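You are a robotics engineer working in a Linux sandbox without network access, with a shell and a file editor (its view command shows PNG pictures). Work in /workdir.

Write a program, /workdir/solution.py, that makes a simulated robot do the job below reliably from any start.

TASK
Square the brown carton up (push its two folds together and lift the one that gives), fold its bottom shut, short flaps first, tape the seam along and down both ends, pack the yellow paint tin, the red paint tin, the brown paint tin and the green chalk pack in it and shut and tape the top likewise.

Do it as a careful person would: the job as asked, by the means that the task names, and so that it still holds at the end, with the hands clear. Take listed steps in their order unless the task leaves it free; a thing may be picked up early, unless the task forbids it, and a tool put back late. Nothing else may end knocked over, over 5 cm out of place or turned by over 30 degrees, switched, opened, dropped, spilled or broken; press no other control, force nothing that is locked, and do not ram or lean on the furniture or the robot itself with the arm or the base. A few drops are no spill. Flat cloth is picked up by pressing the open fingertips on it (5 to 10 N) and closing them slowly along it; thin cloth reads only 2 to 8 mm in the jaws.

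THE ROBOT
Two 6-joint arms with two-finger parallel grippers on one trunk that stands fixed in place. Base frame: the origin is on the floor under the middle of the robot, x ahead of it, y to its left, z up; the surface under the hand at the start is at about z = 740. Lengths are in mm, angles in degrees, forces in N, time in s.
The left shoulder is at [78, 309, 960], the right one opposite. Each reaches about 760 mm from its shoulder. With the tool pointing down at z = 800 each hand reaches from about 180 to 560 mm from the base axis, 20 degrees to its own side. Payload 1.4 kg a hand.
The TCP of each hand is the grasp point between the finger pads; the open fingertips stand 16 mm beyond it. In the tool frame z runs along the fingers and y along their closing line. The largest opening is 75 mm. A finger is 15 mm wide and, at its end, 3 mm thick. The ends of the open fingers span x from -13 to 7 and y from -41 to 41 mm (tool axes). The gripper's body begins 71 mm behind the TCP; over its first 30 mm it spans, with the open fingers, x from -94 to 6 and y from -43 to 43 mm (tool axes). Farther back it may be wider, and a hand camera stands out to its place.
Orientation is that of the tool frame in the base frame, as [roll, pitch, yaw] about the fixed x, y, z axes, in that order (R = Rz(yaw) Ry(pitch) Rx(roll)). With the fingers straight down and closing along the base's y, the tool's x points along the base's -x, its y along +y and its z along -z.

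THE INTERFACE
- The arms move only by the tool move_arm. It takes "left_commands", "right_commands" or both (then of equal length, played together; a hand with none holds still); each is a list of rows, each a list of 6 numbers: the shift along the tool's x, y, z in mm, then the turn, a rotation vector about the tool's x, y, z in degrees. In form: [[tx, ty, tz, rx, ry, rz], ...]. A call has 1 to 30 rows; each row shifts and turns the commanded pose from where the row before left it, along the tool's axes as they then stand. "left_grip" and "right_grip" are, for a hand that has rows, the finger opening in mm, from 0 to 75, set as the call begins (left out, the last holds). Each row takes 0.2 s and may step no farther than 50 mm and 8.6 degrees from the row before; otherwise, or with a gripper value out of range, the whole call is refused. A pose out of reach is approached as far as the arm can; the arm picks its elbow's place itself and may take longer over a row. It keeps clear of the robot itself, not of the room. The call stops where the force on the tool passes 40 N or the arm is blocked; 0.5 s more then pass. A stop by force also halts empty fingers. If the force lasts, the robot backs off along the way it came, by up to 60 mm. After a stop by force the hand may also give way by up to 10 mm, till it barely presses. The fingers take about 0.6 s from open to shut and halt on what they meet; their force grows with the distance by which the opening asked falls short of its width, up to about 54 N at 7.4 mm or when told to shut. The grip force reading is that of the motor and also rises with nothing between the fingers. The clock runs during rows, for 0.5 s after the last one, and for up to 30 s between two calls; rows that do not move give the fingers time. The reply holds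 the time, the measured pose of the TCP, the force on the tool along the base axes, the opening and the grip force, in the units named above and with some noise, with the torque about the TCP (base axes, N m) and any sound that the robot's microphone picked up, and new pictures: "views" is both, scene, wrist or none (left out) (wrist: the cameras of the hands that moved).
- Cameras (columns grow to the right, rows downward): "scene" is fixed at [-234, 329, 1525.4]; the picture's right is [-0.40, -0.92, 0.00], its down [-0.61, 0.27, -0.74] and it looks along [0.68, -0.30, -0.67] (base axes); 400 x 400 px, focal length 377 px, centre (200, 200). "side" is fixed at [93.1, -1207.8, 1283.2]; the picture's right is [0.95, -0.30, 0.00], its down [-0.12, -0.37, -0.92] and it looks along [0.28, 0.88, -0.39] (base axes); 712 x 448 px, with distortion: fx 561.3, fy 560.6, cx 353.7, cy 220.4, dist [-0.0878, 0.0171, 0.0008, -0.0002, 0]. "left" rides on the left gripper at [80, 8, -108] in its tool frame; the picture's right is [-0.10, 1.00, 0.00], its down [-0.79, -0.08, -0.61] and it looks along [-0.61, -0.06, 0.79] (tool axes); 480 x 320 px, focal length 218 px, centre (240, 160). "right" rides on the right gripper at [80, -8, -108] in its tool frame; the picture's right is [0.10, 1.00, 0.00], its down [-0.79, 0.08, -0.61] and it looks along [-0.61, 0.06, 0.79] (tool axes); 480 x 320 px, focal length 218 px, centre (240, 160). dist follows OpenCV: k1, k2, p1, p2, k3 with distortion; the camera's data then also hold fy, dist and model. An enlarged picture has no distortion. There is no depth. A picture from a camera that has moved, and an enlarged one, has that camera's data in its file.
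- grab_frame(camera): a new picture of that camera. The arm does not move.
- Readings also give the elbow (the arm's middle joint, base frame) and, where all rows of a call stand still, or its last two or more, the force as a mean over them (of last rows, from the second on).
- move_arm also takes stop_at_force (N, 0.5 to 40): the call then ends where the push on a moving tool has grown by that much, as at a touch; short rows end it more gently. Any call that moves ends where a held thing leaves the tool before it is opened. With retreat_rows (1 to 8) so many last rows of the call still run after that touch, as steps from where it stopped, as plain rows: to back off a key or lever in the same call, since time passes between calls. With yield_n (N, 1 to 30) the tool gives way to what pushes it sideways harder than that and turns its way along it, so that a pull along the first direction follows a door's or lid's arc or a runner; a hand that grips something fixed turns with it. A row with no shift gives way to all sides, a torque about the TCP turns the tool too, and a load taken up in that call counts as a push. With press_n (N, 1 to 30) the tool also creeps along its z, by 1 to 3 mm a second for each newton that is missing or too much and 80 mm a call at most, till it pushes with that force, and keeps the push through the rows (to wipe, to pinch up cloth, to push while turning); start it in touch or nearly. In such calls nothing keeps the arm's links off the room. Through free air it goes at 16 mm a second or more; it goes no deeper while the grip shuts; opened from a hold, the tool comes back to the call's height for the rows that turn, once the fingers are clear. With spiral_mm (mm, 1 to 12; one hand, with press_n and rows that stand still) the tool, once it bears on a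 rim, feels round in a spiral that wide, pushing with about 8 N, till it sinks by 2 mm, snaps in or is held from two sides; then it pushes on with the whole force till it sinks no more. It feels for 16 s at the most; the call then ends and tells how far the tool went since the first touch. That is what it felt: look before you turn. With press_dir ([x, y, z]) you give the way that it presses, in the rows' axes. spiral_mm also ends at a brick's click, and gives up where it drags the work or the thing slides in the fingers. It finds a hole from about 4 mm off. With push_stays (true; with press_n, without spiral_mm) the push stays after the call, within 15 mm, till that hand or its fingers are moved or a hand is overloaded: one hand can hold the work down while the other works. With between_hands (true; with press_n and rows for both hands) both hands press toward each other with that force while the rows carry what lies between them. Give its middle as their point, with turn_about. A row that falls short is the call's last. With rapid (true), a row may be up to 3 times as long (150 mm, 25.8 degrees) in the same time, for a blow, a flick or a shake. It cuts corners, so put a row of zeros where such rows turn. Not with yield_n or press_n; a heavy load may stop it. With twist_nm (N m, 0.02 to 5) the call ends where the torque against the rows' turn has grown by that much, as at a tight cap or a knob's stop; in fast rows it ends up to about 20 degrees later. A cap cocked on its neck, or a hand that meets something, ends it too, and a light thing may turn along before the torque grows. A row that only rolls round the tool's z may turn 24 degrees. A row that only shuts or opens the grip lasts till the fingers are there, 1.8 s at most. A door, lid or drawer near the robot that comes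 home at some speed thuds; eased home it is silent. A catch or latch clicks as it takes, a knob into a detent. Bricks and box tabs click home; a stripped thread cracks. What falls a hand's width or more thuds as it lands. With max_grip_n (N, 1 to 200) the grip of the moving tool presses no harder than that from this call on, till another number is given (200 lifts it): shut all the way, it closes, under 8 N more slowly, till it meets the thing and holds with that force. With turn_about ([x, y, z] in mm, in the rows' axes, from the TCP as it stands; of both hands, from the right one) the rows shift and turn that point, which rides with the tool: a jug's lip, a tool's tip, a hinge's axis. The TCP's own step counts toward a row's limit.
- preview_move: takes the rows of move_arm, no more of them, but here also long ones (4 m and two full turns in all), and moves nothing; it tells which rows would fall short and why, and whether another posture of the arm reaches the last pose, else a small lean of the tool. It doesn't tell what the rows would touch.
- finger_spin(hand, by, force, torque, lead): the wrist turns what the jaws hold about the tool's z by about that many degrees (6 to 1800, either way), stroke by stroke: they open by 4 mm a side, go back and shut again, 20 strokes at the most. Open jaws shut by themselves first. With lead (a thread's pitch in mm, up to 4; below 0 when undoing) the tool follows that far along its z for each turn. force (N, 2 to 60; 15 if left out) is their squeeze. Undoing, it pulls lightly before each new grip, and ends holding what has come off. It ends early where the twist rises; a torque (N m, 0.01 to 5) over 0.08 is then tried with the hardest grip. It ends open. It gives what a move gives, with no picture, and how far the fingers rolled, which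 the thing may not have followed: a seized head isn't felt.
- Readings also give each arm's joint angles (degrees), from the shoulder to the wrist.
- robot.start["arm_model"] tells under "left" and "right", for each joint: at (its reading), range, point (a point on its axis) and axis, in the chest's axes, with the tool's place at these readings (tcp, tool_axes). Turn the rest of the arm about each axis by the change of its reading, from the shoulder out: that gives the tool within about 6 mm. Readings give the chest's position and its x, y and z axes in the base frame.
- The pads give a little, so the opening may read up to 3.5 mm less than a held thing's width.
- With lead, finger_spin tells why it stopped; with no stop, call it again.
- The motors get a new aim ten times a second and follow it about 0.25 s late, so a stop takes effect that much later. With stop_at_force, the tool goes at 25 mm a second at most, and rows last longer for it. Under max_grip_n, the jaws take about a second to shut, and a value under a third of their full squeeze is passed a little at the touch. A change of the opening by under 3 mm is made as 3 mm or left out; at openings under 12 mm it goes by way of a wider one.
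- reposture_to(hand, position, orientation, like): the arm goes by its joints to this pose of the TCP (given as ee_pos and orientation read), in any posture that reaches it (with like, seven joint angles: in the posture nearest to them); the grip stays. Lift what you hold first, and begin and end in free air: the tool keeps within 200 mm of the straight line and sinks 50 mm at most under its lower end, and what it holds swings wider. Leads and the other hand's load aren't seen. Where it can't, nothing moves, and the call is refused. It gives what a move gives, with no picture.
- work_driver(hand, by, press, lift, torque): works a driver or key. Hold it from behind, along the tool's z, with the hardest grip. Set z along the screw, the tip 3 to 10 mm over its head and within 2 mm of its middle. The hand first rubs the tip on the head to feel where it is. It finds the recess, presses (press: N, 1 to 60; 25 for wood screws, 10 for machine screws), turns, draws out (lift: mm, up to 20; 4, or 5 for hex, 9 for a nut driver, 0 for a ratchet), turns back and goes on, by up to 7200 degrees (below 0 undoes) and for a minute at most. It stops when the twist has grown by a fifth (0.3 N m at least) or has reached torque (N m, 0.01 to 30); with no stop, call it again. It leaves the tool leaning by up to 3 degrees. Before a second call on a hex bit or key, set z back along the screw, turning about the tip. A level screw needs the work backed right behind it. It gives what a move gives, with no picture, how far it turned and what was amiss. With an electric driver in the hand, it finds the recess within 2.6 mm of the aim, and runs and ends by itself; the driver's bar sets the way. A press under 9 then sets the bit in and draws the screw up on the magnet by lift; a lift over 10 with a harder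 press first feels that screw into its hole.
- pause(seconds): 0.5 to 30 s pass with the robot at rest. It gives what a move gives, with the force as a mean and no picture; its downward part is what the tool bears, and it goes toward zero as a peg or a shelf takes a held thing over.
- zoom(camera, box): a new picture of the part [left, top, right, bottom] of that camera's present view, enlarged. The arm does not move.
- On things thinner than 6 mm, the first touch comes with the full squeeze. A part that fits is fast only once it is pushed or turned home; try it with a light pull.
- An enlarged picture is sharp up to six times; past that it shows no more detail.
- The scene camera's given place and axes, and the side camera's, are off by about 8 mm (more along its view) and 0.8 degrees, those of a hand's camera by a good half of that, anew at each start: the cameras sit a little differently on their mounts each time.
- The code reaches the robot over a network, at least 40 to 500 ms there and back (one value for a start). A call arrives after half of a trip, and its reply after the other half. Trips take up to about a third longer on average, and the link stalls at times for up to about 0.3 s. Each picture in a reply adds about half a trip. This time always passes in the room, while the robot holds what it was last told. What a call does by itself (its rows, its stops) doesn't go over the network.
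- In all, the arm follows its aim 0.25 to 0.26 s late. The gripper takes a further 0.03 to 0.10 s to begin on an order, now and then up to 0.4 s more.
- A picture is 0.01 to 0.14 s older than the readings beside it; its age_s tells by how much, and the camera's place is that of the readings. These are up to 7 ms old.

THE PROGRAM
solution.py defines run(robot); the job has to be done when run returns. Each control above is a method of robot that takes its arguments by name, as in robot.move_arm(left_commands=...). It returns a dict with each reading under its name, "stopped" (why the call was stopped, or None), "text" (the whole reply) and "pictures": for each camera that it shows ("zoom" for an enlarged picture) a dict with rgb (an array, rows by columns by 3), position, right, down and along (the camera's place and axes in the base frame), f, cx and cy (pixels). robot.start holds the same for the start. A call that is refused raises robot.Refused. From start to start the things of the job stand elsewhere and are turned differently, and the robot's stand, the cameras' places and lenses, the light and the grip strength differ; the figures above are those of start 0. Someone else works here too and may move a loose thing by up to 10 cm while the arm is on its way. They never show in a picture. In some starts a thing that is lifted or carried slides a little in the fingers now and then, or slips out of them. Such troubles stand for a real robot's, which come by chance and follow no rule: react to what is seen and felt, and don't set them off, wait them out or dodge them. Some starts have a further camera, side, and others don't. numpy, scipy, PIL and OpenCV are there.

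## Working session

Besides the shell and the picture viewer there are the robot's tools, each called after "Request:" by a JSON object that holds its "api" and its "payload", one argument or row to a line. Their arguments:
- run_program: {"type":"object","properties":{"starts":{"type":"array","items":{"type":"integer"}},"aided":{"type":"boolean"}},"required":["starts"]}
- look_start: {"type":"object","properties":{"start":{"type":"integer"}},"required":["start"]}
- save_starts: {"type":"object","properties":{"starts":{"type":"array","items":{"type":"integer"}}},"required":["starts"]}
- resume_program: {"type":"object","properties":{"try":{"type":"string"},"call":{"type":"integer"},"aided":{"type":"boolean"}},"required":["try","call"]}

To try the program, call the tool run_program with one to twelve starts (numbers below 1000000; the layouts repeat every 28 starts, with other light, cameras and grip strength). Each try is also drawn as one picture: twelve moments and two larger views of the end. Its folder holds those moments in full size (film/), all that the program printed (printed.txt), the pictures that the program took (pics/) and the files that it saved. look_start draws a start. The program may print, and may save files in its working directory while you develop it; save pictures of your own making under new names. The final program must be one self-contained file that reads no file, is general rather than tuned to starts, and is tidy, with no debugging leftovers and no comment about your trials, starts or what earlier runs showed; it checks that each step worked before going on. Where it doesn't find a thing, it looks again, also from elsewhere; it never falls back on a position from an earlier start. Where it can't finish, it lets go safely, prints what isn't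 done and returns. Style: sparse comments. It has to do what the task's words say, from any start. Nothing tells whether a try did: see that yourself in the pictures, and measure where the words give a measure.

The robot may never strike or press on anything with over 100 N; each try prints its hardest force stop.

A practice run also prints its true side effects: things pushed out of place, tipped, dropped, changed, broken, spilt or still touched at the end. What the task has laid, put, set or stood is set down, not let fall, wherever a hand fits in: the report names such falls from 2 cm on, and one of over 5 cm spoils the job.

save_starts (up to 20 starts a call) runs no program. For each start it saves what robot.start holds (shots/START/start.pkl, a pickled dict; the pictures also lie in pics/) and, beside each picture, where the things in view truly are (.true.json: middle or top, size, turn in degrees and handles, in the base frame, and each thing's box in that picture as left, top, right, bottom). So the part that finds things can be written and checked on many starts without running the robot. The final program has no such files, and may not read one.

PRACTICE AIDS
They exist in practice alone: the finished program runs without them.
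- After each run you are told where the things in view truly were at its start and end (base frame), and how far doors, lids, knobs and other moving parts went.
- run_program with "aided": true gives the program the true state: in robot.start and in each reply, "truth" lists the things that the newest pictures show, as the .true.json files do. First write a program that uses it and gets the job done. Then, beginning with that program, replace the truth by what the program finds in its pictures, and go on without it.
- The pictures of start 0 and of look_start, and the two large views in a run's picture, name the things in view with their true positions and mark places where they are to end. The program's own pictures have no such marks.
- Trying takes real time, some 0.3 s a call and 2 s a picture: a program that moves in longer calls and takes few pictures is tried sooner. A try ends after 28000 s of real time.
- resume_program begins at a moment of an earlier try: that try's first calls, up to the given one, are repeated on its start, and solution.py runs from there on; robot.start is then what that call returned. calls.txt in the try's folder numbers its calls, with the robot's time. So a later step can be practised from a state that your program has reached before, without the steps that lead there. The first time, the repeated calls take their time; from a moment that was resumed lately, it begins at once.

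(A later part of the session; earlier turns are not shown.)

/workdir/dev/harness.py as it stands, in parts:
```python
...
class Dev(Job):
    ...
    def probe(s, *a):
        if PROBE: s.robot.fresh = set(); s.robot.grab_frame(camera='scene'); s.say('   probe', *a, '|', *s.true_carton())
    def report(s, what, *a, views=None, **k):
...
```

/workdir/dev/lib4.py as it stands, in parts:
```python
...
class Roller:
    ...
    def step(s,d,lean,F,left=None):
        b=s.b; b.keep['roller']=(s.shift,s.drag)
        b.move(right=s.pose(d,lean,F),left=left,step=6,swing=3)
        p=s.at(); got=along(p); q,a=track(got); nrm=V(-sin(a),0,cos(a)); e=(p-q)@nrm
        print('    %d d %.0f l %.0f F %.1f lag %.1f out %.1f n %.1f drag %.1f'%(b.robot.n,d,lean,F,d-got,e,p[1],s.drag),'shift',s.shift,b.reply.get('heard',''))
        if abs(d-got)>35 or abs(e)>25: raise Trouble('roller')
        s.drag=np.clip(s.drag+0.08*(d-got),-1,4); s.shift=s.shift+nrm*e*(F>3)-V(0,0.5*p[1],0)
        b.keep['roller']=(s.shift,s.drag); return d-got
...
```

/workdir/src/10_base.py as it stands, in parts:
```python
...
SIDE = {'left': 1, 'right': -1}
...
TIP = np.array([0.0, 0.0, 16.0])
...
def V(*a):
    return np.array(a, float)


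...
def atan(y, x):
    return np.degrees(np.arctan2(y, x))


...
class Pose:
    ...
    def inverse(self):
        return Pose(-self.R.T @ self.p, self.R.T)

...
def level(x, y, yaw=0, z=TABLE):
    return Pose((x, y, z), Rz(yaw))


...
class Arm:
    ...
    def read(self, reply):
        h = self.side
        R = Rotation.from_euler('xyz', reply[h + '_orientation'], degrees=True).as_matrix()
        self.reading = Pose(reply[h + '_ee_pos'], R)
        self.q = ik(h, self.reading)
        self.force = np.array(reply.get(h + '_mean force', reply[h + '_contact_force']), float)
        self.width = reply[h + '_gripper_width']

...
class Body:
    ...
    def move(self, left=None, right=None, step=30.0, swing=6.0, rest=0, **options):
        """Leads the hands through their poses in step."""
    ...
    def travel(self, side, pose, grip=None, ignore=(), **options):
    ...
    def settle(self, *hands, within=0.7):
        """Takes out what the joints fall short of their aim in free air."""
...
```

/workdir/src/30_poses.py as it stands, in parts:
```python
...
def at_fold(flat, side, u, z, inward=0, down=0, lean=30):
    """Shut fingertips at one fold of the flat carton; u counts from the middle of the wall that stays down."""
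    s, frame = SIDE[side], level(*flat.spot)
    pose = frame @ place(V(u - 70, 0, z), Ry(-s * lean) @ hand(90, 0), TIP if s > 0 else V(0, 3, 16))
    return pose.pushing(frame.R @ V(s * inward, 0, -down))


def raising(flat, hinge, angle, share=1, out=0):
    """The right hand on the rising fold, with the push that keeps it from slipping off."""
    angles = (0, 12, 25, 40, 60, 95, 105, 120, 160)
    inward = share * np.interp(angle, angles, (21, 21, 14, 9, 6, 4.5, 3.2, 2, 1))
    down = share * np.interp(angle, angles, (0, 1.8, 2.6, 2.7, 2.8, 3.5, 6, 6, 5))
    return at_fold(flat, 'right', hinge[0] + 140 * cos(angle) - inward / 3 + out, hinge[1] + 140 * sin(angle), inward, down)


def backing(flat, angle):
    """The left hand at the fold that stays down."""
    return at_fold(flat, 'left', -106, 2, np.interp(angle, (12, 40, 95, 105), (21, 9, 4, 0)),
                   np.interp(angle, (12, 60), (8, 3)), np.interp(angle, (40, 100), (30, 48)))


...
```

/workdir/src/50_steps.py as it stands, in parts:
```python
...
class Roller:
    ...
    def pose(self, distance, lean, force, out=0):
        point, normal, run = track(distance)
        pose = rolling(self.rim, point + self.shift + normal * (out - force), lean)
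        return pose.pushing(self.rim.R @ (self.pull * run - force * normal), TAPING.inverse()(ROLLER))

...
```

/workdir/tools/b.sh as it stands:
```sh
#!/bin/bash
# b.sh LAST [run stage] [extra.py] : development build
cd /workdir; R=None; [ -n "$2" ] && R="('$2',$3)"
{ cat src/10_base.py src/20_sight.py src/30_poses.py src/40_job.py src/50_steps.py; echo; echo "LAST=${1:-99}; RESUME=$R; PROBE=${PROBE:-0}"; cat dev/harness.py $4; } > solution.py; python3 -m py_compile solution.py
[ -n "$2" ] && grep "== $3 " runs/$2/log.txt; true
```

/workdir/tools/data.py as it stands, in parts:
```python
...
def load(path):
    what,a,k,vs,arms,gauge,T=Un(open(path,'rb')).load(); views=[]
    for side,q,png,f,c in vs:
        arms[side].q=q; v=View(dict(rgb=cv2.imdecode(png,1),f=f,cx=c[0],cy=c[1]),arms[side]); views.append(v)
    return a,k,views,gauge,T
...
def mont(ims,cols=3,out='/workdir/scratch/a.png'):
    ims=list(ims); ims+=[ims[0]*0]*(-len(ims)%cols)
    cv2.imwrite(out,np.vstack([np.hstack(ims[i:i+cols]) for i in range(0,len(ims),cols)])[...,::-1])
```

```bash
cd /workdir; for s in 4 5 ; do echo == $s; grep -v -e "station" -e "pinch" runs/100_start$s/log.txt | awk '/TROUBLE the roller/{c++} c<1' | cut -c1-200 | grep -v -e "close [ryb]" -e "close green"; done; echo; cat runs/100_start1/log.txt | grep -v close | cut -c1-220
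```

```text
== 4
0 == 0 make room t0 real 0 cpu 0
39 calibrate [ 368.4 -226.9  -89.6] 0.99 true [ 370. -230.] -90.00 [-0.1  0.   0.5 -1.4 -0.1 -1.4] [-0.  -0.3 -0.5 -0.2 -1.3 -0.2]
39 survey leaflet[ 742. -244.  -90.] gun[ 438.3 -532.7   12.5  742.4] yellow[410.2 -14.4   0.  738.2] red[551.1  11.4   0.  736.5] brown[441.9 183.    0.  738.4] green[ 359.    86.4 -139.7  739.6] gun
135 slide ([ 368.4 -226.9  -89.6] [ 408.2 -167.5  -89.8] [ 440. -120.  -90.]) [19.8  5.   0.   0. ] 10.00
157 look [442 -125 -96.2 r-90 s2 U0,-0,-0,-0 L0,0,0,0] 0.97 | true [ 442.6 -124.8  746.5] y-96.6 t0 s2
209 calibrate [ 444.2 -128.3  -96.6] 0.97 true [ 445.4 -128.5] -96.91 [-0.4 -0.2  0.5 -1.6 -0.6 -2. ] [-0.5 -0.8  0.6 -1.2 -1.2 -0.6]
209 survey leaflet[ 742. -249.  -90.] gun[ 438.2 -537.7   10.5  746.6] yellow[364.  338.3   0.  740. ] red[303.8 359.3  -0.  740.5] brown[442.2 278.4   0.  738.7] green[477.4 341.9 -29.9 739.4] leafle
209 == 1 square the carton up t324 real 183 cpu 15
225 hinge [86.3  0.8] 324.22
238 look [461 -54 -94.9 r-90 s85 U-0,3,-1,-1 L0,0,1,1] 0.96 | true [457.9 -54.2 813.5] y-94.7 t0 s84
238 == 2 stand it on its top t380 real 212 cpu 16
252 look [392 7 -90.1 r0 s76 U2,-0,-4,-1 L0,1,0,2] 0.93 | true [387.7   6.5 861. ] y-89.7 t90 s76 kb=-4
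252 == 3 fold the bottom's short flaps t414 real 230 cpu 17
273 short right [  6.3  14.3  21.3  30.3  43.   63.2  84.2 111.7 127.7 137.  151.9 157.8] 7.64
284 look [394 19 -90.2 r0 s86 U0,74,-4,-0 L-0,1,0,2] 0.95 | true [390.1  17.5 861. ] y-89.7 t90 s86 kb=-5 rb=74
303 short left [ 10.1  16.6  24.5  35.9  50.2  67.3  83.2 101.1 130.6 155.5] 3.14
314 look [391 21 -89.9 r0 s87 U0,74,-5,74 L0,1,0,2] 0.94 | true [387.1  20.  861. ] y-89.7 t90 s87 kb=-5 lb=71 rb=73
314 == 4 fold the bottom's long flaps t519 real 298 cpu 18
314 drag [390.8  20.9 -89.9] [ 480. -120.  -85.] (0 103.50) ((55 210) (55 165)) [15.8 16.4]
330 look [478 -124 -80.2 r0 s87 U-0,74,-5,75 L-0,0,-0,1] 0.93 | true [ 474.3 -124.1  861. ] y-80.7 t90 s87 kb=-5 lb=71 rb=73
355 look [481 -124 -79.3 r0 s87 U-1,72,42,75 L-1,0,-0,1] 0.88 | true [ 476.8 -124.6  861. ] y-79.7 t90 s87 kb=39 lb=82 rb=88
380 look [481 -125 -77.9 r0 s87 U41,72,42,76 L0,0,-0,1] 0.89 | true [ 477.8 -125.1  861. ] y-78.7 t90 s87 kb=40 fb=40 lb=88 rb=88
380 == 5 tape the bottom t658 real 375 cpu 20
382 close gun [ 438.2 -537.7   10.5  746.6] [ 434.1 -541.    10.7  739.5] 0.93 0.93 true [ 438.6 -541.2  769. ] 10.00 0
384 close gun [ 434.1 -541.    10.7  739.5] [ 436.5 -539.9   10.6  739.6] 1.00 0.98 true [ 438.6 -541.2  769. ] 10.00 0
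392 inhand -0.91
404 close gun [ 374.3 -551.8   50. ] [ 370.3 -555.1   49.8  741.9] 0.88 0.95 true [ 374.9 -554.3  769. ] 49.00 0
405 drag [ 481.4 -124.7  -77.9] [441.4 -30.  -48. ] (0 103.50) ((55 210) (45 120)) [15.7 12.3]
420 look [438 -36 -43.9 r0 s87 U40,70,42,77 L0,0,-0,-0] 0.97 | true [432.4 -36.3 861. ] y-43.7 t90 s87 kb=40 fb=39 lb=88 rb=88
420 drag [437.7 -35.9 -43.9] [460. -60. -28.] (-90 73.50) ((45 120) (55 210)) [16.6 20.9]
437 look [462 -60 -25.8 r0 s88 U40,71,42,78 L-1,-0,2,-1] 0.85 | true [457.5 -62.2 861. ] y-25.7 t90 s87 kb=40 fb=39 lb=88 rb=88
439 close gun [ 370.3 -555.1   49.8  741.9] [ 360.6 -568.7   49.   740.5] 0.62 0.44 true [ 374.9 -554.3  769. ] 49.00 0
441 close gun [ 360.6 -568.7   49.   740.5] [ 373.5 -553.    49.   740.9] 0.57 0.88 true [ 374.9 -554.3  769. ] 49.00 0
446 close gun [ 372.3 -549.7   50.9  741.5] [ 372.4 -551.7   49.8  740.4] 0.75 0.92 true [ 374.9 -554.3  769. ] 49.00 0
448 close gun [ 372.4 -551.7   49.8  740.4] [ 357.2 -571.8   49.5  739.8] 0.62 0.40 true [ 374.9 -554.3  769. ] 49.00 0
453 close gun [ 372.  -549.9   50.8  741.6] [ 372.3 -551.9   49.9  740.2] 0.75 0.92 true [ 374.9 -554.3  769. ] 49.00 0
455 close gun [ 372.3 -551.9   49.9  740.2] [ 359.  -569.6   49.4  739.7] 0.62 0.41 true [ 374.9 -554.3  769. ] 49.00 0
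460 close gun [ 372.1 -550.1   50.8  741.6] [ 372.1 -551.7   49.8  740.1] 0.75 0.93 true [ 374.9 -554.3  769. ] 49.00 0
462 close gun [ 372.1 -551.7   49.8  740.1] [ 356.7 -571.6   49.7  739.5] 0.62 0.37 true [ 374.9 -554.3  769. ] 49.00 0
467 close gun [ 372.5 -549.9   50.8  741.4] [ 372.3 -551.5   49.9  740.2] 0.75 0.92 true [ 374.9 -554.3  769. ] 49.00 0
469 close gun [ 372.3 -551.5   49.9  740.2] [ 354.7 -574.9   49.5  739.2] 0.62 0.36 true [ 374.9 -554.3  769. ] 49.00 0
474 close gun [ 372.5 -549.7   50.9  741.4] [ 372.4 -551.9   49.8  740.4] 0.75 0.92 true [ 374.9 -554.3  769. ] 49.00 0
476 close gun [ 372.4 -551.9   49.8  740.4] [ 363.7 -564.7   49.3  740.6] 0.62 0.40 true [ 374.9 -554.3  769. ] 49.00 0
482 inhand 0.97
491 inhand before
505 roll [-171.8    0.     7. ] [ 0.7 -7.1 -0.7  0. ] [0. 0. 0.] 
506 roll [-161.8    0.     7. ] [ 1.  -0.9  0.7  0.8] [-7.1  0.3 -0. ] 
507 roll [-151.8    0.     7. ] [ 0.6 -0.   0.7  0.9] [-8. -0. -0.] rip
508 roll [-141.8    0.     7. ] [-0.   0.1  0.8  0.9] [-8.  -0.4 -0. ] rip
509 roll [-133.8    0.     7. ] [-0.1  0.1  0.6  0.9] [-7.9 -0.8 -0. ] 
510 roll [-130.     0.     1.5] [-5.1  1.8 -0.7  0.9] [-7.8 -1.1 -0. ] 
511 roll [-120.     0.     1.5] [-0.3  2.2 -0.9  0.5] [-7.8 -0.7 -0. ] 
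512 roll [-110.     0.     1.5] [ 6.1  2.9 -0.5  0.5] [-7.8 -0.3 -0. ] 
513 roll [-100.     0.     1.5] [16.   1.6 -1.8  1. ] [-7.8 -0.  -0. ] 
514 roll [-88.    0.    1.5] [27.2  0.1 -1.5  2.3] [-7.8  0.9 -0. ] rip
515 roll [-88.    0.    1.5] [26.2 -1.2 -1.   4. ] [-7.8  1.6 -0. ] 
516 roll [-88.    0.    1.5] [26.3 -1.1 -1.   4. ] [-7.8  2.1 -0. ] 
517 roll [-88.    0.    1.5] [26.4 -1.2 -0.8  4. ] [-7.8  2.6 -0. ] 
518 roll [-88.    0.    1.5] [26.1 -1.3 -0.4  4. ] [-7.8  3.  -0. ] 
519 roll [-88.    0.    1.5] [26.  -1.3 -0.3  4. ] [-7.8  3.2 -0. ] 
520 roll [-88.    0.    1.5] [26.  -1.3 -0.3  4. ] [-7.8  3.4 -0. ] 
== 5
0 == 0 make room t0 real 0 cpu 0
39 calibrate [526.8 -19.9 -91.1] 0.98 true [520.4 -21. ] -91.15 [ 0.2  0.2 -0.3 -2.4  1.4 -2.9] [-0.5 -0.2  1.6 -3.8 -2.  -5.1]
39 survey leaflet[833. -90. -90.] gun[ 472.4 -408.2   26.5  737.6] yellow[371.6 206.7   0.  741.3] red[392.6 313.   -0.  740.9] brown[295.8 127.4   0.  741.5] green[592.4 205.6 -91.8 740.6] gun [ 2.  
41 close gun [ 472.4 -408.2   26.5  737.6] [ 469.4 -409.5   26.2  740.7] 1.00 0.90 true [ 470.5 -408.   769. ] 25.00 0
43 close gun [ 469.4 -409.5   26.2  740.7] [ 471.4 -407.3   26.2  740.8] 0.99 0.88 true [ 470.5 -408.   769. ] 25.00 0
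50 inhand -0.91
60 close gun [ 374.3 -551.8   50. ] [ 373.1 -556.5   49.4  743. ] 0.88 0.88 true [ 373.7 -554.2  769. ] 49.00 0
108   LIMIT left [ -4.4  -9.   68.   33.   82.   44.  -88. ]
109   LIMIT left [ -0.6  -8.   66.   36.   81.   47.  -85. ]
133 slide ([526.8 -19.9 -91.1] [478.6 -75.5 -90.5] [ 440. -120.  -90.]) [ 20.6  15.  -15.    0. ] 9.93
155 look [449 -114 -88.2 r-90 s2 U0,0,-0,-0 L0,0,0,0] 0.91 | true [ 448.9 -115.9  746.5] y-88.0 t0 s2
208 calibrate [ 447.9 -114.9  -87.8] 0.95 true [ 442.9 -117. ] -88.28 [ 0.1 -0.5 -0.2 -2.   1.4 -2.4] [-0.5 -0.3  1.2 -3.2 -1.9 -5.2]
208 survey leaflet[838. -89. -90.] gun[ 370.7 -550.6   50.2  744.7] yellow[359.3 437.4   0.  741.3] red[ 283.5 -739.3    0.   739.5] brown[458.1 437.4  -0.  741. ] green[479.7 275.6 -33.5 739.3] gun [
208 == 1 square the carton up t331 real 180 cpu 15
224 hinge [83.9  0.5] 327.03
237 look [451 -33 -87.2 r-90 s85 U1,-2,-1,-1 L0,0,0,-0] 0.96 | true [448.2 -33.3 813.5] y-86.5 t0 s85
237 == 2 stand it on its top t386 real 208 cpu 16
251 look [394 4 -90.2 r0 s75 U1,-1,-6,-0 L-0,1,0,1] 0.93 | true [390.4   3.6 861. ] y-89.5 t90 s75 kb=-5
251 == 3 fold the bottom's short flaps t420 real 225 cpu 17
272 short right [  6.5  14.   21.5  31.   44.1  60.   82.7 108.8 127.7 146.2 151.5 158.4] 7.61
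283 look [395 16 -90.6 r0 s87 U-1,74,-9,-1 L-1,2,1,0] 0.96 | true [391.8  16.2 861. ] y-89.5 t90 s87 kb=-5 rb=75
302 short left [  7.9  15.6  21.5  30.6  42.5  63.2  81.2 101.5 122.9 152. ] 3.39
313 look [391 19 -91.5 r0 s87 U0,75,-9,74 L-0,1,1,1] 0.96 | true [387.8  17.6 861. ] y-90.5 t90 s87 kb=-5 lb=69 rb=75
313 == 4 fold the bottom's long flaps t523 real 292 cpu 18
313 drag [390.7  18.7 -91.5] [ 480. -120.  -85.] (0 103.50) ((55 210) (55 165)) [16.2 16.6]
328 look [479 -124 -82.4 r0 s87 U1,75,-4,74 L-0,1,1,-1] 0.95 | true [ 476.5 -122.6  861. ] y-81.5 t90 s87 kb=-5 lb=69 rb=75
353 look [480 -122 -83.1 r0 s88 U0,76,40,75 L-1,1,-0,-1] 0.97 | true [ 477.5 -121.1  861. ] y-82.5 t90 s87 kb=39 lb=82 rb=88
378 look [479 -122 -82.5 r0 s88 U41,76,41,75 L0,1,-0,-0] 0.95 | true [ 475.5 -120.6  861. ] y-82.5 t90 s87 kb=39 fb=40 lb=88 rb=88
378 == 5 tape the bottom t659 real 364 cpu 20
380 close gun [ 370.7 -550.6   50.2  744.7] [ 375.  -555.6   49.2  739.9] 0.90 0.91 true [ 376.  -553.8  769. ] 49.00 0
382 close gun [ 375.  -555.6   49.2  739.9] [ 375.2 -555.4   49.5  740.4] 0.98 0.89 true [ 376.  -553.8  769. ] 49.00 0
389 inhand -0.91
402 close gun [ 374.3 -491.8   50. ] [ 370.7 -496.9   49.4  741.4] 0.88 0.92 true [ 375.1 -494.1  769. ] 48.00 0
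403 drag [ 478.5 -121.8  -82.5] [438.5 -30.  -48. ] (0 103.50) ((55 210) (45 135)) [16.2 13.1]
420 look [437 -33 -44.9 r0 s88 U40,78,40,77 L1,1,0,-1] 0.96 | true [432.2 -32.5 861. ] y-44.5 t90 s87 kb=39 fb=40 lb=88 rb=88
420 drag [436.6 -32.8 -44.9] [460. -60. -28.] (-90 73.50) ((45 135) (55 210)) [16.7 20.8]
437 look [460 -59 -27.8 r0 s87 U40,78,41,81 L0,1,1,-2] 0.90 | true [456.  -58.8 861. ] y-27.5 t90 s87 kb=39 fb=40 lb=88 rb=88
439 close gun [ 370.7 -496.9   49.4  741.4] [ 372.4 -493.9   49.2  741. ] 0.62 0.93 true [ 375.1 -494.1  769. ] 48.00 0
441 close gun [ 372.4 -493.9   49.2  741. ] [ 361.4 -507.4   48.9  740.9] 0.62 0.41 true [ 375.1 -494.1  769. ] 48.00 0
447 inhand 0.97
449 STOP stopped in row 7 (right hand): the held thing left the tool; the commanded pose is now the measured one
449 TROUBLE the arm was stopped (stopped in row 7 (right hand): the held thing left the tool; the commanded pose is now the measured one) tape run_tape travel move send send
460 look [460 -59 -27.9 r0 s87 U36,80,41,85 L1,1,2,-1] 0.85 | true [456.  -58.8 861. ] y-27.5 t90 s87 kb=39 fb=40 lb=88 rb=88
462 close gun [ 361.4 -507.4   48.9  740.9] None 0.00 0 true [ 419.  -503.6  769. ] 68.00 0
467 close gun [ 416.  -500.7   69.6  739.9] [ 416.6 -504.    68.4  739.9] 0.74 0.94 true [ 419.  -503.6  769. ] 68.00 0
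469 close gun [ 416.6 -504.    68.4  739.9] [ 412.3 -520.2   67.9  740.3] 0.62 0.44 true [ 419.  -503.6  769. ] 68.00 0
478 inhand 0.97
487 inhand before
501 roll [-171.8    0.     7. ] [-0.7 -3.8  0.8  0. ] [0. 0. 0.] 
502 roll [-161.8    0.     7. ] [ 0.  -0.6  0.5  0.8] [-3.8 -0.4 -0. ] 
503 roll [-151.8    0.     7. ] [-1.4  0.3  0.6  0.8] [-4.4 -0.7 -0. ] rip
504 roll [-141.8    0.     7. ] [ 0.7 -0.1  0.6  0.7] [-4.1 -1.  -0. ] rip
505 roll [-133.8    0.     7. ] [-0.8  0.2 -0.1  0.8] [-4.2 -1.3 -0. ] 
506 roll [-130.     0.     1.5] [-3.9  1.  -0.3  0.7] [-4.1 -1.2 -0. ] 
507 roll [-120.     0.     1.5] [-2.7  2.4 -1.4  0.4] [-4.1 -1.  -0. ] 
508 roll [-110.     0.     1.5] [ 6.6  2.1 -1.7  0.2] [-4.1 -0.4 -0. ] 
509 roll [-100.     0.     1.5] [16.   1.7 -1.1  0.7] [-4.1  0.5 -0. ] 
510 roll [-88.    0.    1.5] [25.5  1.  -0.2  2. ] [-4.1  1.  -0. ] rip
511 roll [-88.    0.    1.5] [24.4 -0.6 -0.4  4. ] [-4.1  1.1 -0. ] 
512 roll [-88.    0.    1.5] [24.7 -0.6 -0.3  4. ] [-4.1  1.3 -0. ] 
513 roll [-88.    0.    1.5] [24.6 -0.6 -0.3  4. ] [-4.1  1.5 -0. ] 
514 roll [-88.    0.    1.5] [24.7 -0.6 -0.4  4. ] [-4.1  1.7 -0. ] 
515 roll [-88.    0.    1.5] [24.6 -0.6 -0.3  4. ] [-4.1  1.8 -0. ] 
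516 roll [-88.    0.    1.5] [24.6 -0.6 -0.2  4. ] [-4.1  2.  -0. ] 

0 == 0 make room t0 real 0 cpu 0
39 calibrate [ 442.3 -289.5  -17.2] 0.97 true [ 451.8 -283.4] -16.26 [ 0.1  0.1  0.6 -1.7 -1.6  2.3] [ 0.  -0.6  0.4  2.6  1.4 -0.4]
39 survey leaflet[ 774. -148.  -78.] gun[ 504.4 -563.   -10.8  742.3] yellow[325.   42.5   0.  738.7] red[382.7 -66.9  -0.  739.1] brown[463.9 116.9   0.  738. ] green[375.5 163.  -57.9 738.7] leaflet [ 5.2 -0.8] gun [2.
52 inhand -0.91
155 station squaring_room [ 440 -120  -90] 10.00 -633.64
155 slide ([ 442.3 -289.5  -17.2] [ 441.1 -204.7  -53.6] [ 440. -120.  -90.]) [-16.4   5.    0.    0. ] 10.00
184 look [448 -130 -78.3 r-90 s2 U0,0,-0,0 L-0,-0,0,0] 0.89 | true [ 449.  -130.7  746.5] y-78.9 t0 s2
184 station squaring_room [ 440 -120  -90] 10.00 10
236 calibrate [ 447.8 -132.2  -78.3] 0.97 true [ 456.3 -124.6] -77.91 [-0.   0.4  0.1 -1.2 -1.6  2. ] [-0.7 -0.7  0.7  2.3  1.  -1.1]
236 survey leaflet[ 774. -148.  -78.] gun[ 353.9 -560.6   43.9  740.1] yellow[496.6 338.2   0.  738.7] red[324.4 280.1   0.  740.6] brown[306.1 357.6  -0.  741. ] green[382.3 342.1 127.3 740.5] leaflet [ 6.6 -2.4] gun [-
236 == 1 square the carton up t385 real 207 cpu 16
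236 station squaring_room [ 440 -120  -90] 10.00 10
252 hinge [80.3 -0.6] 324.45
253 STOP stopped in row 27 (right hand): the arm was blocked; the commanded pose is now the measured one
253 TROUBLE the arm was stopped (stopped in row 27 (right hand): the arm was blocked; the commanded pose is now the measured one) square push_folds move send send
266 look [483 -99 -65.6 r-90 s2 U0,0,0,-0 L0,0,-0,-0] 0.48 | true [479.7 -96.4 767. ] y-65.3 t0 s20
272 look [484 -99 -65.4 r-90 s2 U0,0,-0,-0 L0,0,-0,-0] 0.49 | true [479.7 -96.4 767. ] y-65.3 t0 s20
272 TROUBLE the carton is not to be made out look
284 look [483 -100 -65.7 r-90 s2 U0,0,0,-0 L0,0,-0,-0] 0.48 | true [479.7 -96.4 767. ] y-65.3 t0 s20
290 look [484 -99 -65.4 r-90 s2 U0,0,-0,-0 L0,0,-0,-0] 0.50 | true [479.7 -96.4 767. ] y-65.3 t0 s20
290 TROUBLE the carton is not to be made out look
302 look [484 -100 -65.5 r-90 s2 U0,0,-0,-0 L0,0,-0,-0] 0.49 | true [479.7 -96.4 767. ] y-65.3 t0 s20
308 look [484 -99 -65.4 r-90 s2 U0,0,-0,-0 L0,0,-0,-0] 0.49 | true [479.7 -96.4 767. ] y-65.3 t0 s20
308 TROUBLE the carton is not to be made out look
314 FAILED (, line 1750, in do , line 1099, in look) Trouble('the carton is not to be made out')
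```

```bash
cd /workdir; ls runs/100_start0 | head -30; grep -E "^(33|34|35|36|67|68|69|105|106|107|144|145|146) " runs/100_start0/trace.txt; grep -E "^(33|34|35|71|72|103|104|135|136) " runs/100_start7/trace.txt; sed -n 30,38p runs/100_start0/calls.txt | cut -c1-300; grep -h "robot's body" runs/*/log.txt | wc -l; grep -l "robot's body" runs/*/log.txt runs/*/printed.txt
```

```text
calls.txt
film
film.png
log.txt
pics
printed.txt
solution.py
state_0.pkl
trace.txt
35 r tip [ 228.3 -257.2  912. ] err [-29.8  89.8 -27.2] rot [  55.3   -4.1 -101.8] F [0. 0. 0.] [-0.1  1.6  0.9] w 75.1
36 r tip [ 228.3 -257.2  912. ] err [-29.8  89.8 -27.2] rot [  55.3   -4.1 -101.8] F [0. 0. 0.] [0.1 1.5 1.2] w 75.1
67 l tip [ 301.1  401.2 1024. ] err [-1.7  1.2 -0.3] rot [0.  0.2 0.6] F [0. 0. 0.] [5.9 1.2 3.3] w 75.1
68 r tip [ 161.6 -309.4  963.4] err [11.7  2.6 19.1] rot [ 1.1  2.  -2.3] F [0. 0. 0.] [ 2.5 -1.5  2. ] w 75.1
69 r tip [ 161.  -309.5  962. ] err [11.1  2.5 17.7] rot [ 0.8  1.6 -2.4] F [0. 0. 0.] [ 1.5 -2.2  1.4] w 75.1
107 r tip [ 183.8 -237.6  959.7] err [-54.3  99.4  20.5] rot [ 58.4   6.  -84.2] F [0. 0. 0.] [0.7 1.4 2. ] w 75.1
146 r tip [ 234.5 -258.   924.8] err [-43.7  89.  -14.5] rot [ 33.9  -0.4 -75.6] F [0. 0. 0.] [0.3 2.  1.7] w 75.1
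34 r tip [ 155.7 -259.1  944.4] err [ 6.6 24.3  0.2] rot [  7.3  -0.7 -16.5] F [0. 0. 0.] [0.2 0.  2.1] w 74.9
35 r tip [ 155.4 -260.   944.6] err [ 6.3 23.4  0.4] rot [  7.2  -0.8 -16.2] F [0. 0. 0.] [0.1 1.8 1.7] w 74.9
72 r tip [ 155.  -262.   941.9] err [ 5.9 21.4 -2.3] rot [  6.2  -0.7 -17. ] F [0. 0. 0.] [ 0.   1.1 -0.2] w 74.9
103 l tip [ 303.3  400.7 1026.1] err [0.6 0.7 1.8] rot [0.  0.2 0.5] F [0. 0. 0.] [ 2.7 -0.4  0.6] w 74.9
104 r tip [ 163.3 -282.8  967.6] err [14.2  0.6 23.5] rot [-0.2  4.2 -4.9] F [0. 0. 0.] [ 2.6 -2.9  1.9] w 74.9
135 l tip [ 302.7  400.6 1024.9] err [-0.1  0.6  0.6] rot [0.  0.3 0.3] F [0. 0. 0.] [5.3 0.6 3.9] w 74.9
136 r tip [ 164.1 -281.8  967.6] err [15.   1.6 23.4] rot [ 0.2  3.1 -5.1] F [0. 0. 0.] [ 2.2 -1.7  1.5] w 74.9
30 54.6 s move_arm
31 54.7 s grab_frame
32 57.6 s move_arm
33 57.6 s grab_frame
34 60.7 s move_arm
35 61.7 s move_arm
36 62.5 s move_arm
37 63.4 s move_arm
38 64.8 s move_arm
20
runs/093_start6/log.txt
runs/100_start0/log.txt
runs/100_start7/log.txt
runs/072_start6/printed.txt
```

View /workdir/start0/pics/000_side.png

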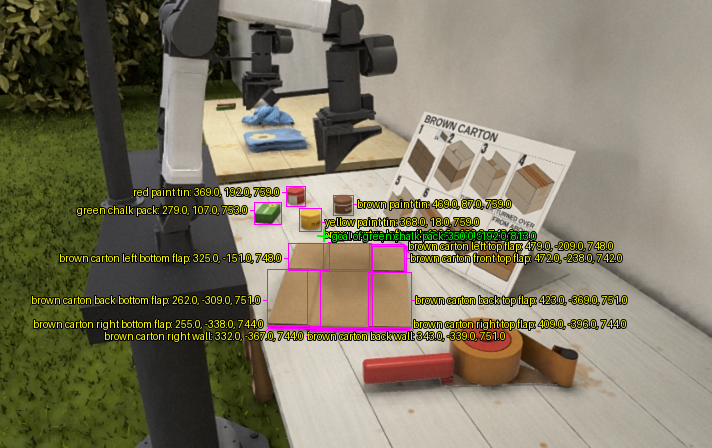

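```bash
cd /workdir; cat > scratch/t.py <<'E'
exec(open('/workdir/tools/data.py').read())
ims=[]
for f in ['100_start2/v_0486_close','100_start2/v_0488_close','100_start2/v_0497_inhand','100_start2/v_0506_inhand','100_start5/v_0447_inhand','100_start5/v_0487_inhand']:
    a,k,vs,g,T=load(f'/workdir/runs/{f}.pkl'); ims.append(np.uint8(vs[0].rgb))
mont(ims,2)
E
python3 scratch/t.py; ls runs/09[5-9]*/v_*inhand* ; grep -E "^(22[89]|23[0-6]) " runs/100_start2/trace.txt; echo; grep -E "^(25[0-9]|26[0-5]) " runs/100_start2/trace.txt; echo;  grep -E "^(23[7-9]|24[0-9]|25[0-3]) " runs/100_start1/trace.txt
```

```text
228 l tip [446.4  59.  810.2] err [-1.8  0.   0.2] rot [ 0.2 -0.  -0.4] F [0. 0. 0.] [-6.5  2.3  0.5] w 0.0
229 r tip [ 428.3 -311.3  808.6] err [-1.7  0.9  0.1] rot [-0.2  0.2  0.2] F [0. 0. 0.] [-9.  3.  1.] w 0.0
230 l tip [450.3  61.  810.7] err [2.1 2.  0.7] rot [ 0.1 -0.1  0.3] F [0. 0. 0.] [-8.2  1.6 -0.2] w 0.0
230 r tip [ 430.1 -312.7  808.9] err [ 0.1 -0.6  0.4] rot [ 0.2 -0.1 -0.2] F [0. 0. 0.] [-8.8  2.9  0.9] w 0.0
231 l tip [448.9  58.  809.7] err [ 0.8 -1.  -0.3] rot [-0.2 -0.   0.2] F [0. 0. 0.] [2.3 0.  1.8] w 0.0
231 r tip [ 431.4 -311.5  808.6] err [1.4 0.6 0.1] rot [-0.  -0.2 -0.1] F [0. 0. 0.] [-2.5  0.2  1.7] w 0.0
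232 l tip [447.9  58.3 809.9] err [-0.2 -0.7 -0.1] rot [-0.1 -0.  -0. ] F [0. 0. 0.] [ 0.1  0.2 -0.4] w 0.0
232 r tip [ 430.2 -313.6  809.9] err [ 0.2 -1.5  1.4] rot [ 0.1  0.2 -0.3] F [0. 0. 0.] [-0.4  0.3  0.6] w 0.0
233 l tip [446.9  58.4 810.7] err [-1.2 -0.6  0.7] rot [ 0.1  0.3 -0.1] F [0. 0. 0.] [ 1.1 -0.7 -1.5] w 0.0
233 r tip [ 430.4 -311.6  807.9] err [ 0.4  0.5 -0.6] rot [ 0.  -0.2  0.3] F [0. 0. 0.] [ 2.6 -1.4  0. ] w 0.0
234 l tip [449.5  60.4 810.7] err [1.3 1.4 0.7] rot [-0.  -0.1  0.2] F [0. 0. 0.] [ 4.9 -0.5  1.1] w 0.0
234 r tip [ 429.1 -312.6  808.5] err [-0.9 -0.4 -0. ] rot [0.  0.3 0. ] F [0. 0. 0.] [-3.5  1.3 -0.7] w 0.0
235 l tip [442.7  58.9 740.6] err [0. 0. 0.] rot [0. 0. 0.] F [0. 0. 0.] [ 0.7 -0.7  0.6] w 0.0
235 r tip [ 429.4 -312.7  740.6] err [0. 0. 0.] rot [0. 0. 0.] F [0. 0. 0.] [ 3.3 -1.5 -0.1] w 0.0
236 l tip [443.2  59.7 740. ] err [ 0.4  0.8 -0.6] rot [ 0.3 -0.1  0.1] F [0. 0. 0.] [-0.1 -0.2  0.5] w 0.0

250 l tip [444.1  60.8 807.4] err [-2.8  1.2 -2.6] rot [ 1.6  0.  -0.1] F [0. 0. 0.] [-3.3  1.3  0. ] w 0.0
251 r tip [ 430.3 -311.3  812.1] err [0.9 0.3 3.6] rot [-0.4  0.1  0.6] F [0. 0. 0.] [-5.2  0.9  1.4] w 0.0
252 l tip [450.3  62.3 811.3] err [3.4 2.7 1.3] rot [-0.  -0.1  0.5] F [0. 0. 0.] [-6.9  2.3 -0.3] w 0.0
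252 r tip [ 429.6 -311.5  807. ] err [ 0.2  0.1 -1.5] rot [ 0.3 -0.2 -0.4] F [0. 0. 0.] [ 1.8 -0.4  0.5] w 0.0
253 l tip [448.1  58.9 811. ] err [ 1.2 -0.6  1. ] rot [-0.  -0.1 -0. ] F [0. 0. 0.] [1.6 0.1 0.7] w 0.0
253 r tip [ 427.3 -309.4  808. ] err [-2.1  2.2 -0.5] rot [0.2 0.3 0. ] F [0. 0. 0.] [-3.2  0.9 -0.3] w 0.0
254 l tip [444.4  60.4 807.4] err [-2.5  0.8 -2.6] rot [ 0.1  0.3 -0. ] F [0. 0. 0.] [ 3.4 -0.3  0.5] w 0.0
254 r tip [ 428.4 -312.3  808.8] err [-1.  -0.7  0.3] rot [ 0.1  0.1 -0.1] F [0. 0. 0.] [-2.9  1.3  0.3] w 0.0
255 l tip [445.5  59.9 810.1] err [-1.3  0.3  0.1] rot [ 0.1  0.3 -0. ] F [0. 0. 0.] [ 1.9  0.2 -0.1] w 0.0
255 r tip [ 430.1 -310.8  808.9] err [0.7 0.8 0.4] rot [-0.1 -0.   0.1] F [0. 0. 0.] [-1.3  0.5  0.2] w 0.0
256 l tip [447.4  59.  810. ] err [ 0.6 -0.6  0. ] rot [-0.1 -0.  -0. ] F [0. 0. 0.] [-6.7  2.3 -0.4] w 0.0
256 r tip [ 429.7 -313.1  808.4] err [ 0.3 -1.5 -0.1] rot [-0.1 -0.1  0. ] F [0. 0. 0.] [-1.7  0.2  2. ] w 0.0
257 l tip [441.4  61.1 735.4] err [-5.2  7.5 -6.6] rot [ 1.9  0.7 -0.3] F [ 0.  0. -8.] [0.3 1.6 9.9] w 0.0
257 r tip [ 428.8 -313.6  738.6] err [-0.7 -3.   0.1] rot [-0.5 -0.2  0.1] F [ 0.  0. -4.] [-1.6  0.4  7. ] w 0.0
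258 r tip [ 427.4 -302.2  741.5] err [-2.4  0.4 -3.6] rot [-0.2  0.7  0.2] F [0. 0. 0.] [ 6.6 -3.1 -4.2] w 0.0
259 r tip [ 429.6 -304.3  745. ] err [-0.3 -1.7 -0.1] rot [-0.1 -0.1 -0.4] F [0. 0. 0.] [-0.5  1.6 -1. ] w 0.0
260 r tip [ 430.9 -302.2  747.7] err [1.1 0.4 2.6] rot [-0.  -0.1  0.1] F [0. 0. 0.] [ 0.9 -1.2 -1.4] w 0.0
261 r tip [ 432.3 -304.7  746.8] err [ 2.5 -2.1  1.7] rot [-0.1 -0.5 -0.2] F [0. 0. 0.] [2.4 0.8 0.5] w 0.0
262 r tip [ 429.7 -301.3  745.5] err [-0.1  1.3  0.4] rot [ 0.2 -0.3  0.1] F [0. 0. 0.] [ 1.8 -1.5  0.9] w 0.0
263 r tip [ 428.4 -303.7  745.4] err [-1.4 -1.1  0.3] rot [ 0.1  0.2 -0.2] F [0. 0. 0.] [-7.2  4.3  1.3] w 0.0
264 r tip [ 426.2 -279.3  746.9] err [-4.1 11.4  1.8] rot [2.2 1.1 0.4] F [0.2 4.  0. ] [ 3.1 -3.6 -1.1] w 0.0
265 l tip [439.8  52.5 738.2] err [-6.7  0.9 -3.8] rot [ 0.8  0.8 -0.6] F [ -1. -21.  -8.] [-5.9 22.7  9.5] w 0.0
265 r tip [ 423.5 -273.   748. ] err [-6.8 17.7  2.9] rot [3.  1.8 0.2] F [ 1. 21.  0.] [ -4.8 -17.7  -0.4] w 0.0

237 l tip [412.5  47.4 809.2] err [ 2.2 -0.6 -0.8] rot [-0.1 -0.1 -0.3] F [0. 0. 0.] [ 3.3 -0.3  1.1] w 0.0
238 r tip [ 486.3 -313.3  807.6] err [ 0.4  2.6 -0.9] rot [-0.3 -0.5  0.3] F [0. 0. 0.] [-6.   1.3  0.4] w 0.0
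239 l tip [410.1  48.5 807.4] err [-0.2  0.6 -2.6] rot [0.2 0.4 0. ] F [0. 0. 0.] [ 5.2 -1.1 -0.9] w 0.0
239 r tip [ 486.3 -318.7  810.9] err [ 0.4 -2.8  2.4] rot [ 0.   0.1 -0.1] F [0. 0. 0.] [0.3 0.2 0.7] w 0.0
240 l tip [409.6  48.5 807.3] err [-0.7  0.6 -2.7] rot [0.2 0.4 0. ] F [0. 0. 0.] [ 4.9 -1.  -0.6] w 0.0
240 r tip [ 485.7 -316.1  808.9] err [-0.3 -0.2  0.4] rot [ 0.1  0.4 -0.1] F [0. 0. 0.] [ 2.9 -0.9 -0.1] w 0.0
241 l tip [408.6  47.5 809.8] err [-1.7 -0.4 -0.2] rot [ 0.1 -0.  -0.1] F [0. 0. 0.] [ 4.  -0.9 -0.4] w 0.0
242 l tip [410.   49.5 809.7] err [-0.3  1.6 -0.3] rot [0.1 0.1 0.4] F [0. 0. 0.] [ 0.6 -0.5 -1.5] w 0.0
243 l tip [409.   47.5 809.8] err [-1.3 -0.4 -0.2] rot [-0.   0.1  0.1] F [0. 0. 0.] [ 1.2 -0.3  0.1] w 0.0
244 l tip [403.1  49.6 738.1] err [-8.5  7.6 -3.9] rot [ 2.2  1.2 -0. ] F [ 0.  0. -8.] [-5.6  4.9  9.4] w 0.0
244 r tip [ 486.4 -315.1  736.4] err [ 0.6 -0.2 -2.1] rot [-0.2  0.   0.3] F [ 0.  0. -4.] [ 5.2 -2.3  5. ] w 0.0
245 r tip [ 481.7 -306.9  739.1] err [-2.5  0.2 -3.9] rot [-0.   1.1  0.2] F [0. 0. 0.] [ 7.5 -2.7 -0.6] w 0.0
246 r tip [ 482.3 -308.7  742.2] err [-1.8 -1.6 -0.7] rot [ 0.1  0.4 -0.2] F [0. 0. 0.] [ 6.9 -1.5 -1.5] w 0.0
247 r tip [ 485.5 -305.7  744. ] err [1.3 1.4 1. ] rot [ 0.  -0.3 -0.1] F [0. 0. 0.] [-7.1  0.1 -1. ] w 0.0
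248 r tip [ 486.9 -308.7  746.8] err [ 2.8 -1.6  3.9] rot [ 0.  -0.7  0.1] F [0. 0. 0.] [-7.1  2.3 -0.2] w 0.0
249 r tip [ 482.6 -305.6  742.4] err [-1.5  1.5 -0.6] rot [0.1 0.1 0.3] F [0. 0. 0.] [-9.6  2.8  1.4] w 0.0
250 r tip [ 483.8 -308.3  743.3] err [-0.4 -1.2  0.4] rot [ 0.1 -0.  -0.1] F [0. 0. 0.] [-3.9  0.8  1.3] w 0.0
251 r tip [ 476.8 -282.   741.3] err [-4.9 13.4 -1.7] rot [ 1.9  1.3 -0.3] F [-0.8  3.9  0. ] [ 9.1 -3.5 -2.4] w 0.0
252 l tip [404.6  43.8 740.6] err [-7.3  3.7 -1.4] rot [ 1.2  0.9 -0.2] F [  4.3 -20.6  -8. ] [-9.6 23.1  9.7] w 0.0
252 r tip [ 474.9 -275.5  744.9] err [-6.8 19.8  2. ] rot [2.7 2.  0.1] F [-4.3 20.6  0. ] [ -6.  -15.    0.2] w 0.0
253 l tip [398.6  66.8 740.8] err [0. 0. 0.] rot [0. 0. 0.] F [0. 0. 0.] [0.4 1.6 0.2] w 0.0
253 r tip [ 526.4 -212.4  865.1] err [0. 0. 0.] rot [0. 0. 0.] F [0. 0. 0.] [-3.5 -1.8 -1.5] w 0.0ls: cannot access 'runs/09[5-9]*/v_*inhand*': No such file or directory
```

View /workdir/scratch/a.png

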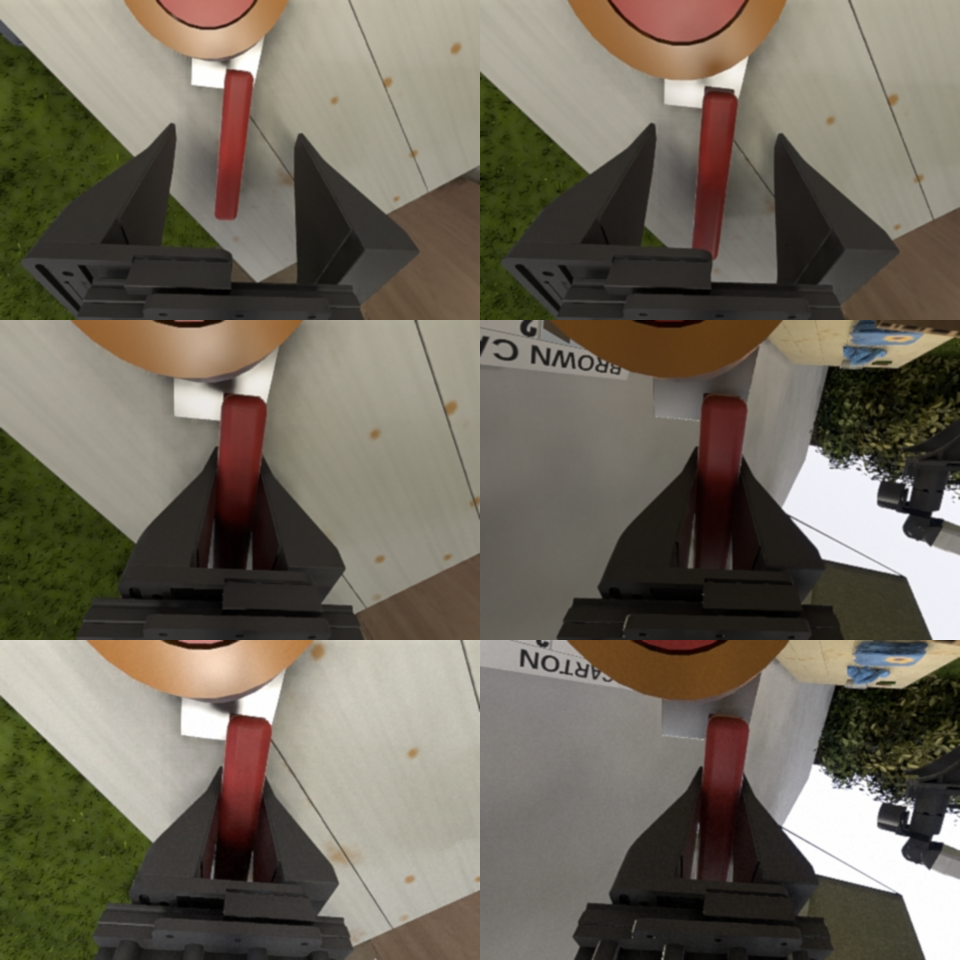

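```bash
cd /workdir; cat runs/100_start5/printed.txt | tail; grep -E "^(44[2-9]|45[0-2]) " runs/100_start5/trace.txt; sed -n 444,452p runs/100_start5/calls.txt; grep -h -e "missed" -e "left the tool" runs/*/log.txt | cut -c1-150 | head -20; grep -l -e "missed" -e "left the tool" runs/*/log.txt runs/*/printed.txt
```

```text
FAILED 5 tape the bottom 735 Trouble('the roller does not get round the edge')
442 r tip [ 323.9 -585.7  768.7] err [-2.  -1.2  0.7] rot [-0.2  0.1 -0.2] F [0. 0. 0.] [-0.9  4.6  2.1] w 74.8
443 r tip [ 327.7 -583.2  768.3] err [1.8 1.4 0.3] rot [-0.2  0.1  0.4] F [0. 0. 0.] [-0.6 -0.2  0.9] w 74.8
444 r tip [ 325.4 -584.9  767.3] err [-0.5 -0.3 -0.7] rot [ 0.2  0.  -0.1] F [0. 0. 0.] [-2.3  6.3  1.5] w 74.8
445 r tip [ 327.7 -579.2  753.7] err [-0.6  2.6 -0.8] rot [ 0.2 -0.   0.2] F [0. 0. 0.] [-1.1 -0.3  1.9] w 74.8
446 r tip [ 327.7 -578.6  751.6] err [-0.6  3.3 -2.9] rot [0.5 0.1 0.2] F [0. 0. 0.] [-1.   0.7  1.6] w 21.8
448 r tip [ 329.7 -578.5  799.5] err [ 1.4  3.4 -2.9] rot [0.6 0.1 0.1] F [0. 0. 0.] [-0.8  0.4 -6.6] w 21.8
449 r tip [ 433.8 -556.   860.1] err [0. 0. 0.] rot [0. 0. 0.] F [0. 0. 0.] [-1.1  0.2  1.3] w 0.0
450 l tip [ 302.2  404.  1024.4] err [-0.5  1.4 -0.1] rot [0.1 0.  0.3] F [0. 0. 0.] [-2.  -1.6 -2.5] w 75.0
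451 l tip [ 302.7  404.9 1024. ] err [ 0.   2.2 -0.5] rot [0.4 0.2 0.3] F [0. 0. 0.] [-3.5 -2.  -3.5] w 75.0
452 r tip [ 433.8 -556.   860.2] err [0. 0. 0.] rot [0. 0. 0.] F [0. 0. 0.] [ 0.1 -1.   0.3] w 0.0
444 772.2 s move_arm
445 773.3 s move_arm
446 775.1 s move_arm
447 775.1 s grab_frame
448 777.4 s move_arm
449 779.8 s move_arm
450 780.5 s move_arm
451 781.9 s move_arm
452 782.6 s move_arm
75 STOP stopped in row 6 (left hand): the held thing left the tool; the commanded pose is now the measured one
75 missed yellow 0.00
115 missed red 0.00
131 missed red 0.00
147 missed red 0.00
167 missed red 0.00
449 STOP stopped in row 7 (right hand): the held thing left the tool; the commanded pose is now the measured one
449 TROUBLE the arm was stopped (stopped in row 7 (right hand): the held thing left the tool; the commanded pose is now the measured one) tape run_tap
runs/089_start6/log.txt
runs/100_start5/log.txt
runs/020_start6/printed.txt
runs/057_start6/printed.txt
```

```bash
cd /workdir; cat > dev/k1.py <<'E'
def _square(self):
    flat = self.carton
    def right(u, z, inward=0, down=0): return at_fold(flat, 'right', u, z, inward, down)
    def fingertip(): return level(*flat.spot).inverse()(self.right.pose(0, 3, 16)) + (70, 0, 0)
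    self.travel('left', at_fold(flat, 'left', -114, 70), 0)
    self.travel('right', right(255, 70), 0)
    self.settle(*SIDE)
    self.move([at_fold(flat, 'left', -113, 12), at_fold(flat, 'left', -108, 2, 0, 8)], [right(254, 12), right(254, 0, 0, 4)], step=15)
    z = fingertip()[2] + 6.5
    self.move(right=[right(254, z), right(246, z)], step=6)
    self.settle('right')
    self.move(right=right(234, z, 4), step=3)
    self.move(backing(flat, 0), right(234, z, 21))
    hinge = fingertip()[0] - 133, z - 5
    self.report('hinge', V(*hinge))
    for a in np.arange(5, 106, 8):
        self.move([backing(flat, b) for b in (a, a + 4)], [raising(flat, hinge, b) for b in (a, a + 4)], step=12)
        t = fingertip(); d = t[0] - hinge[0], t[2] - hinge[1]
        self.probe(a + 4, V(atan(d[1], d[0]), np.hypot(*d), t[1]), level(*flat.spot).inverse()(self.left.pose(TIP)) + (70, 0, 0), self.right.q, self.right.force)
Dev.square = _square
Dev.do = lambda s, step: step()
E
PROBE=1 tools/b.sh 2 100_start1 1 dev/k1.py
```

```text
236 == 1 square the carton up t385 real 207 cpu 16
```

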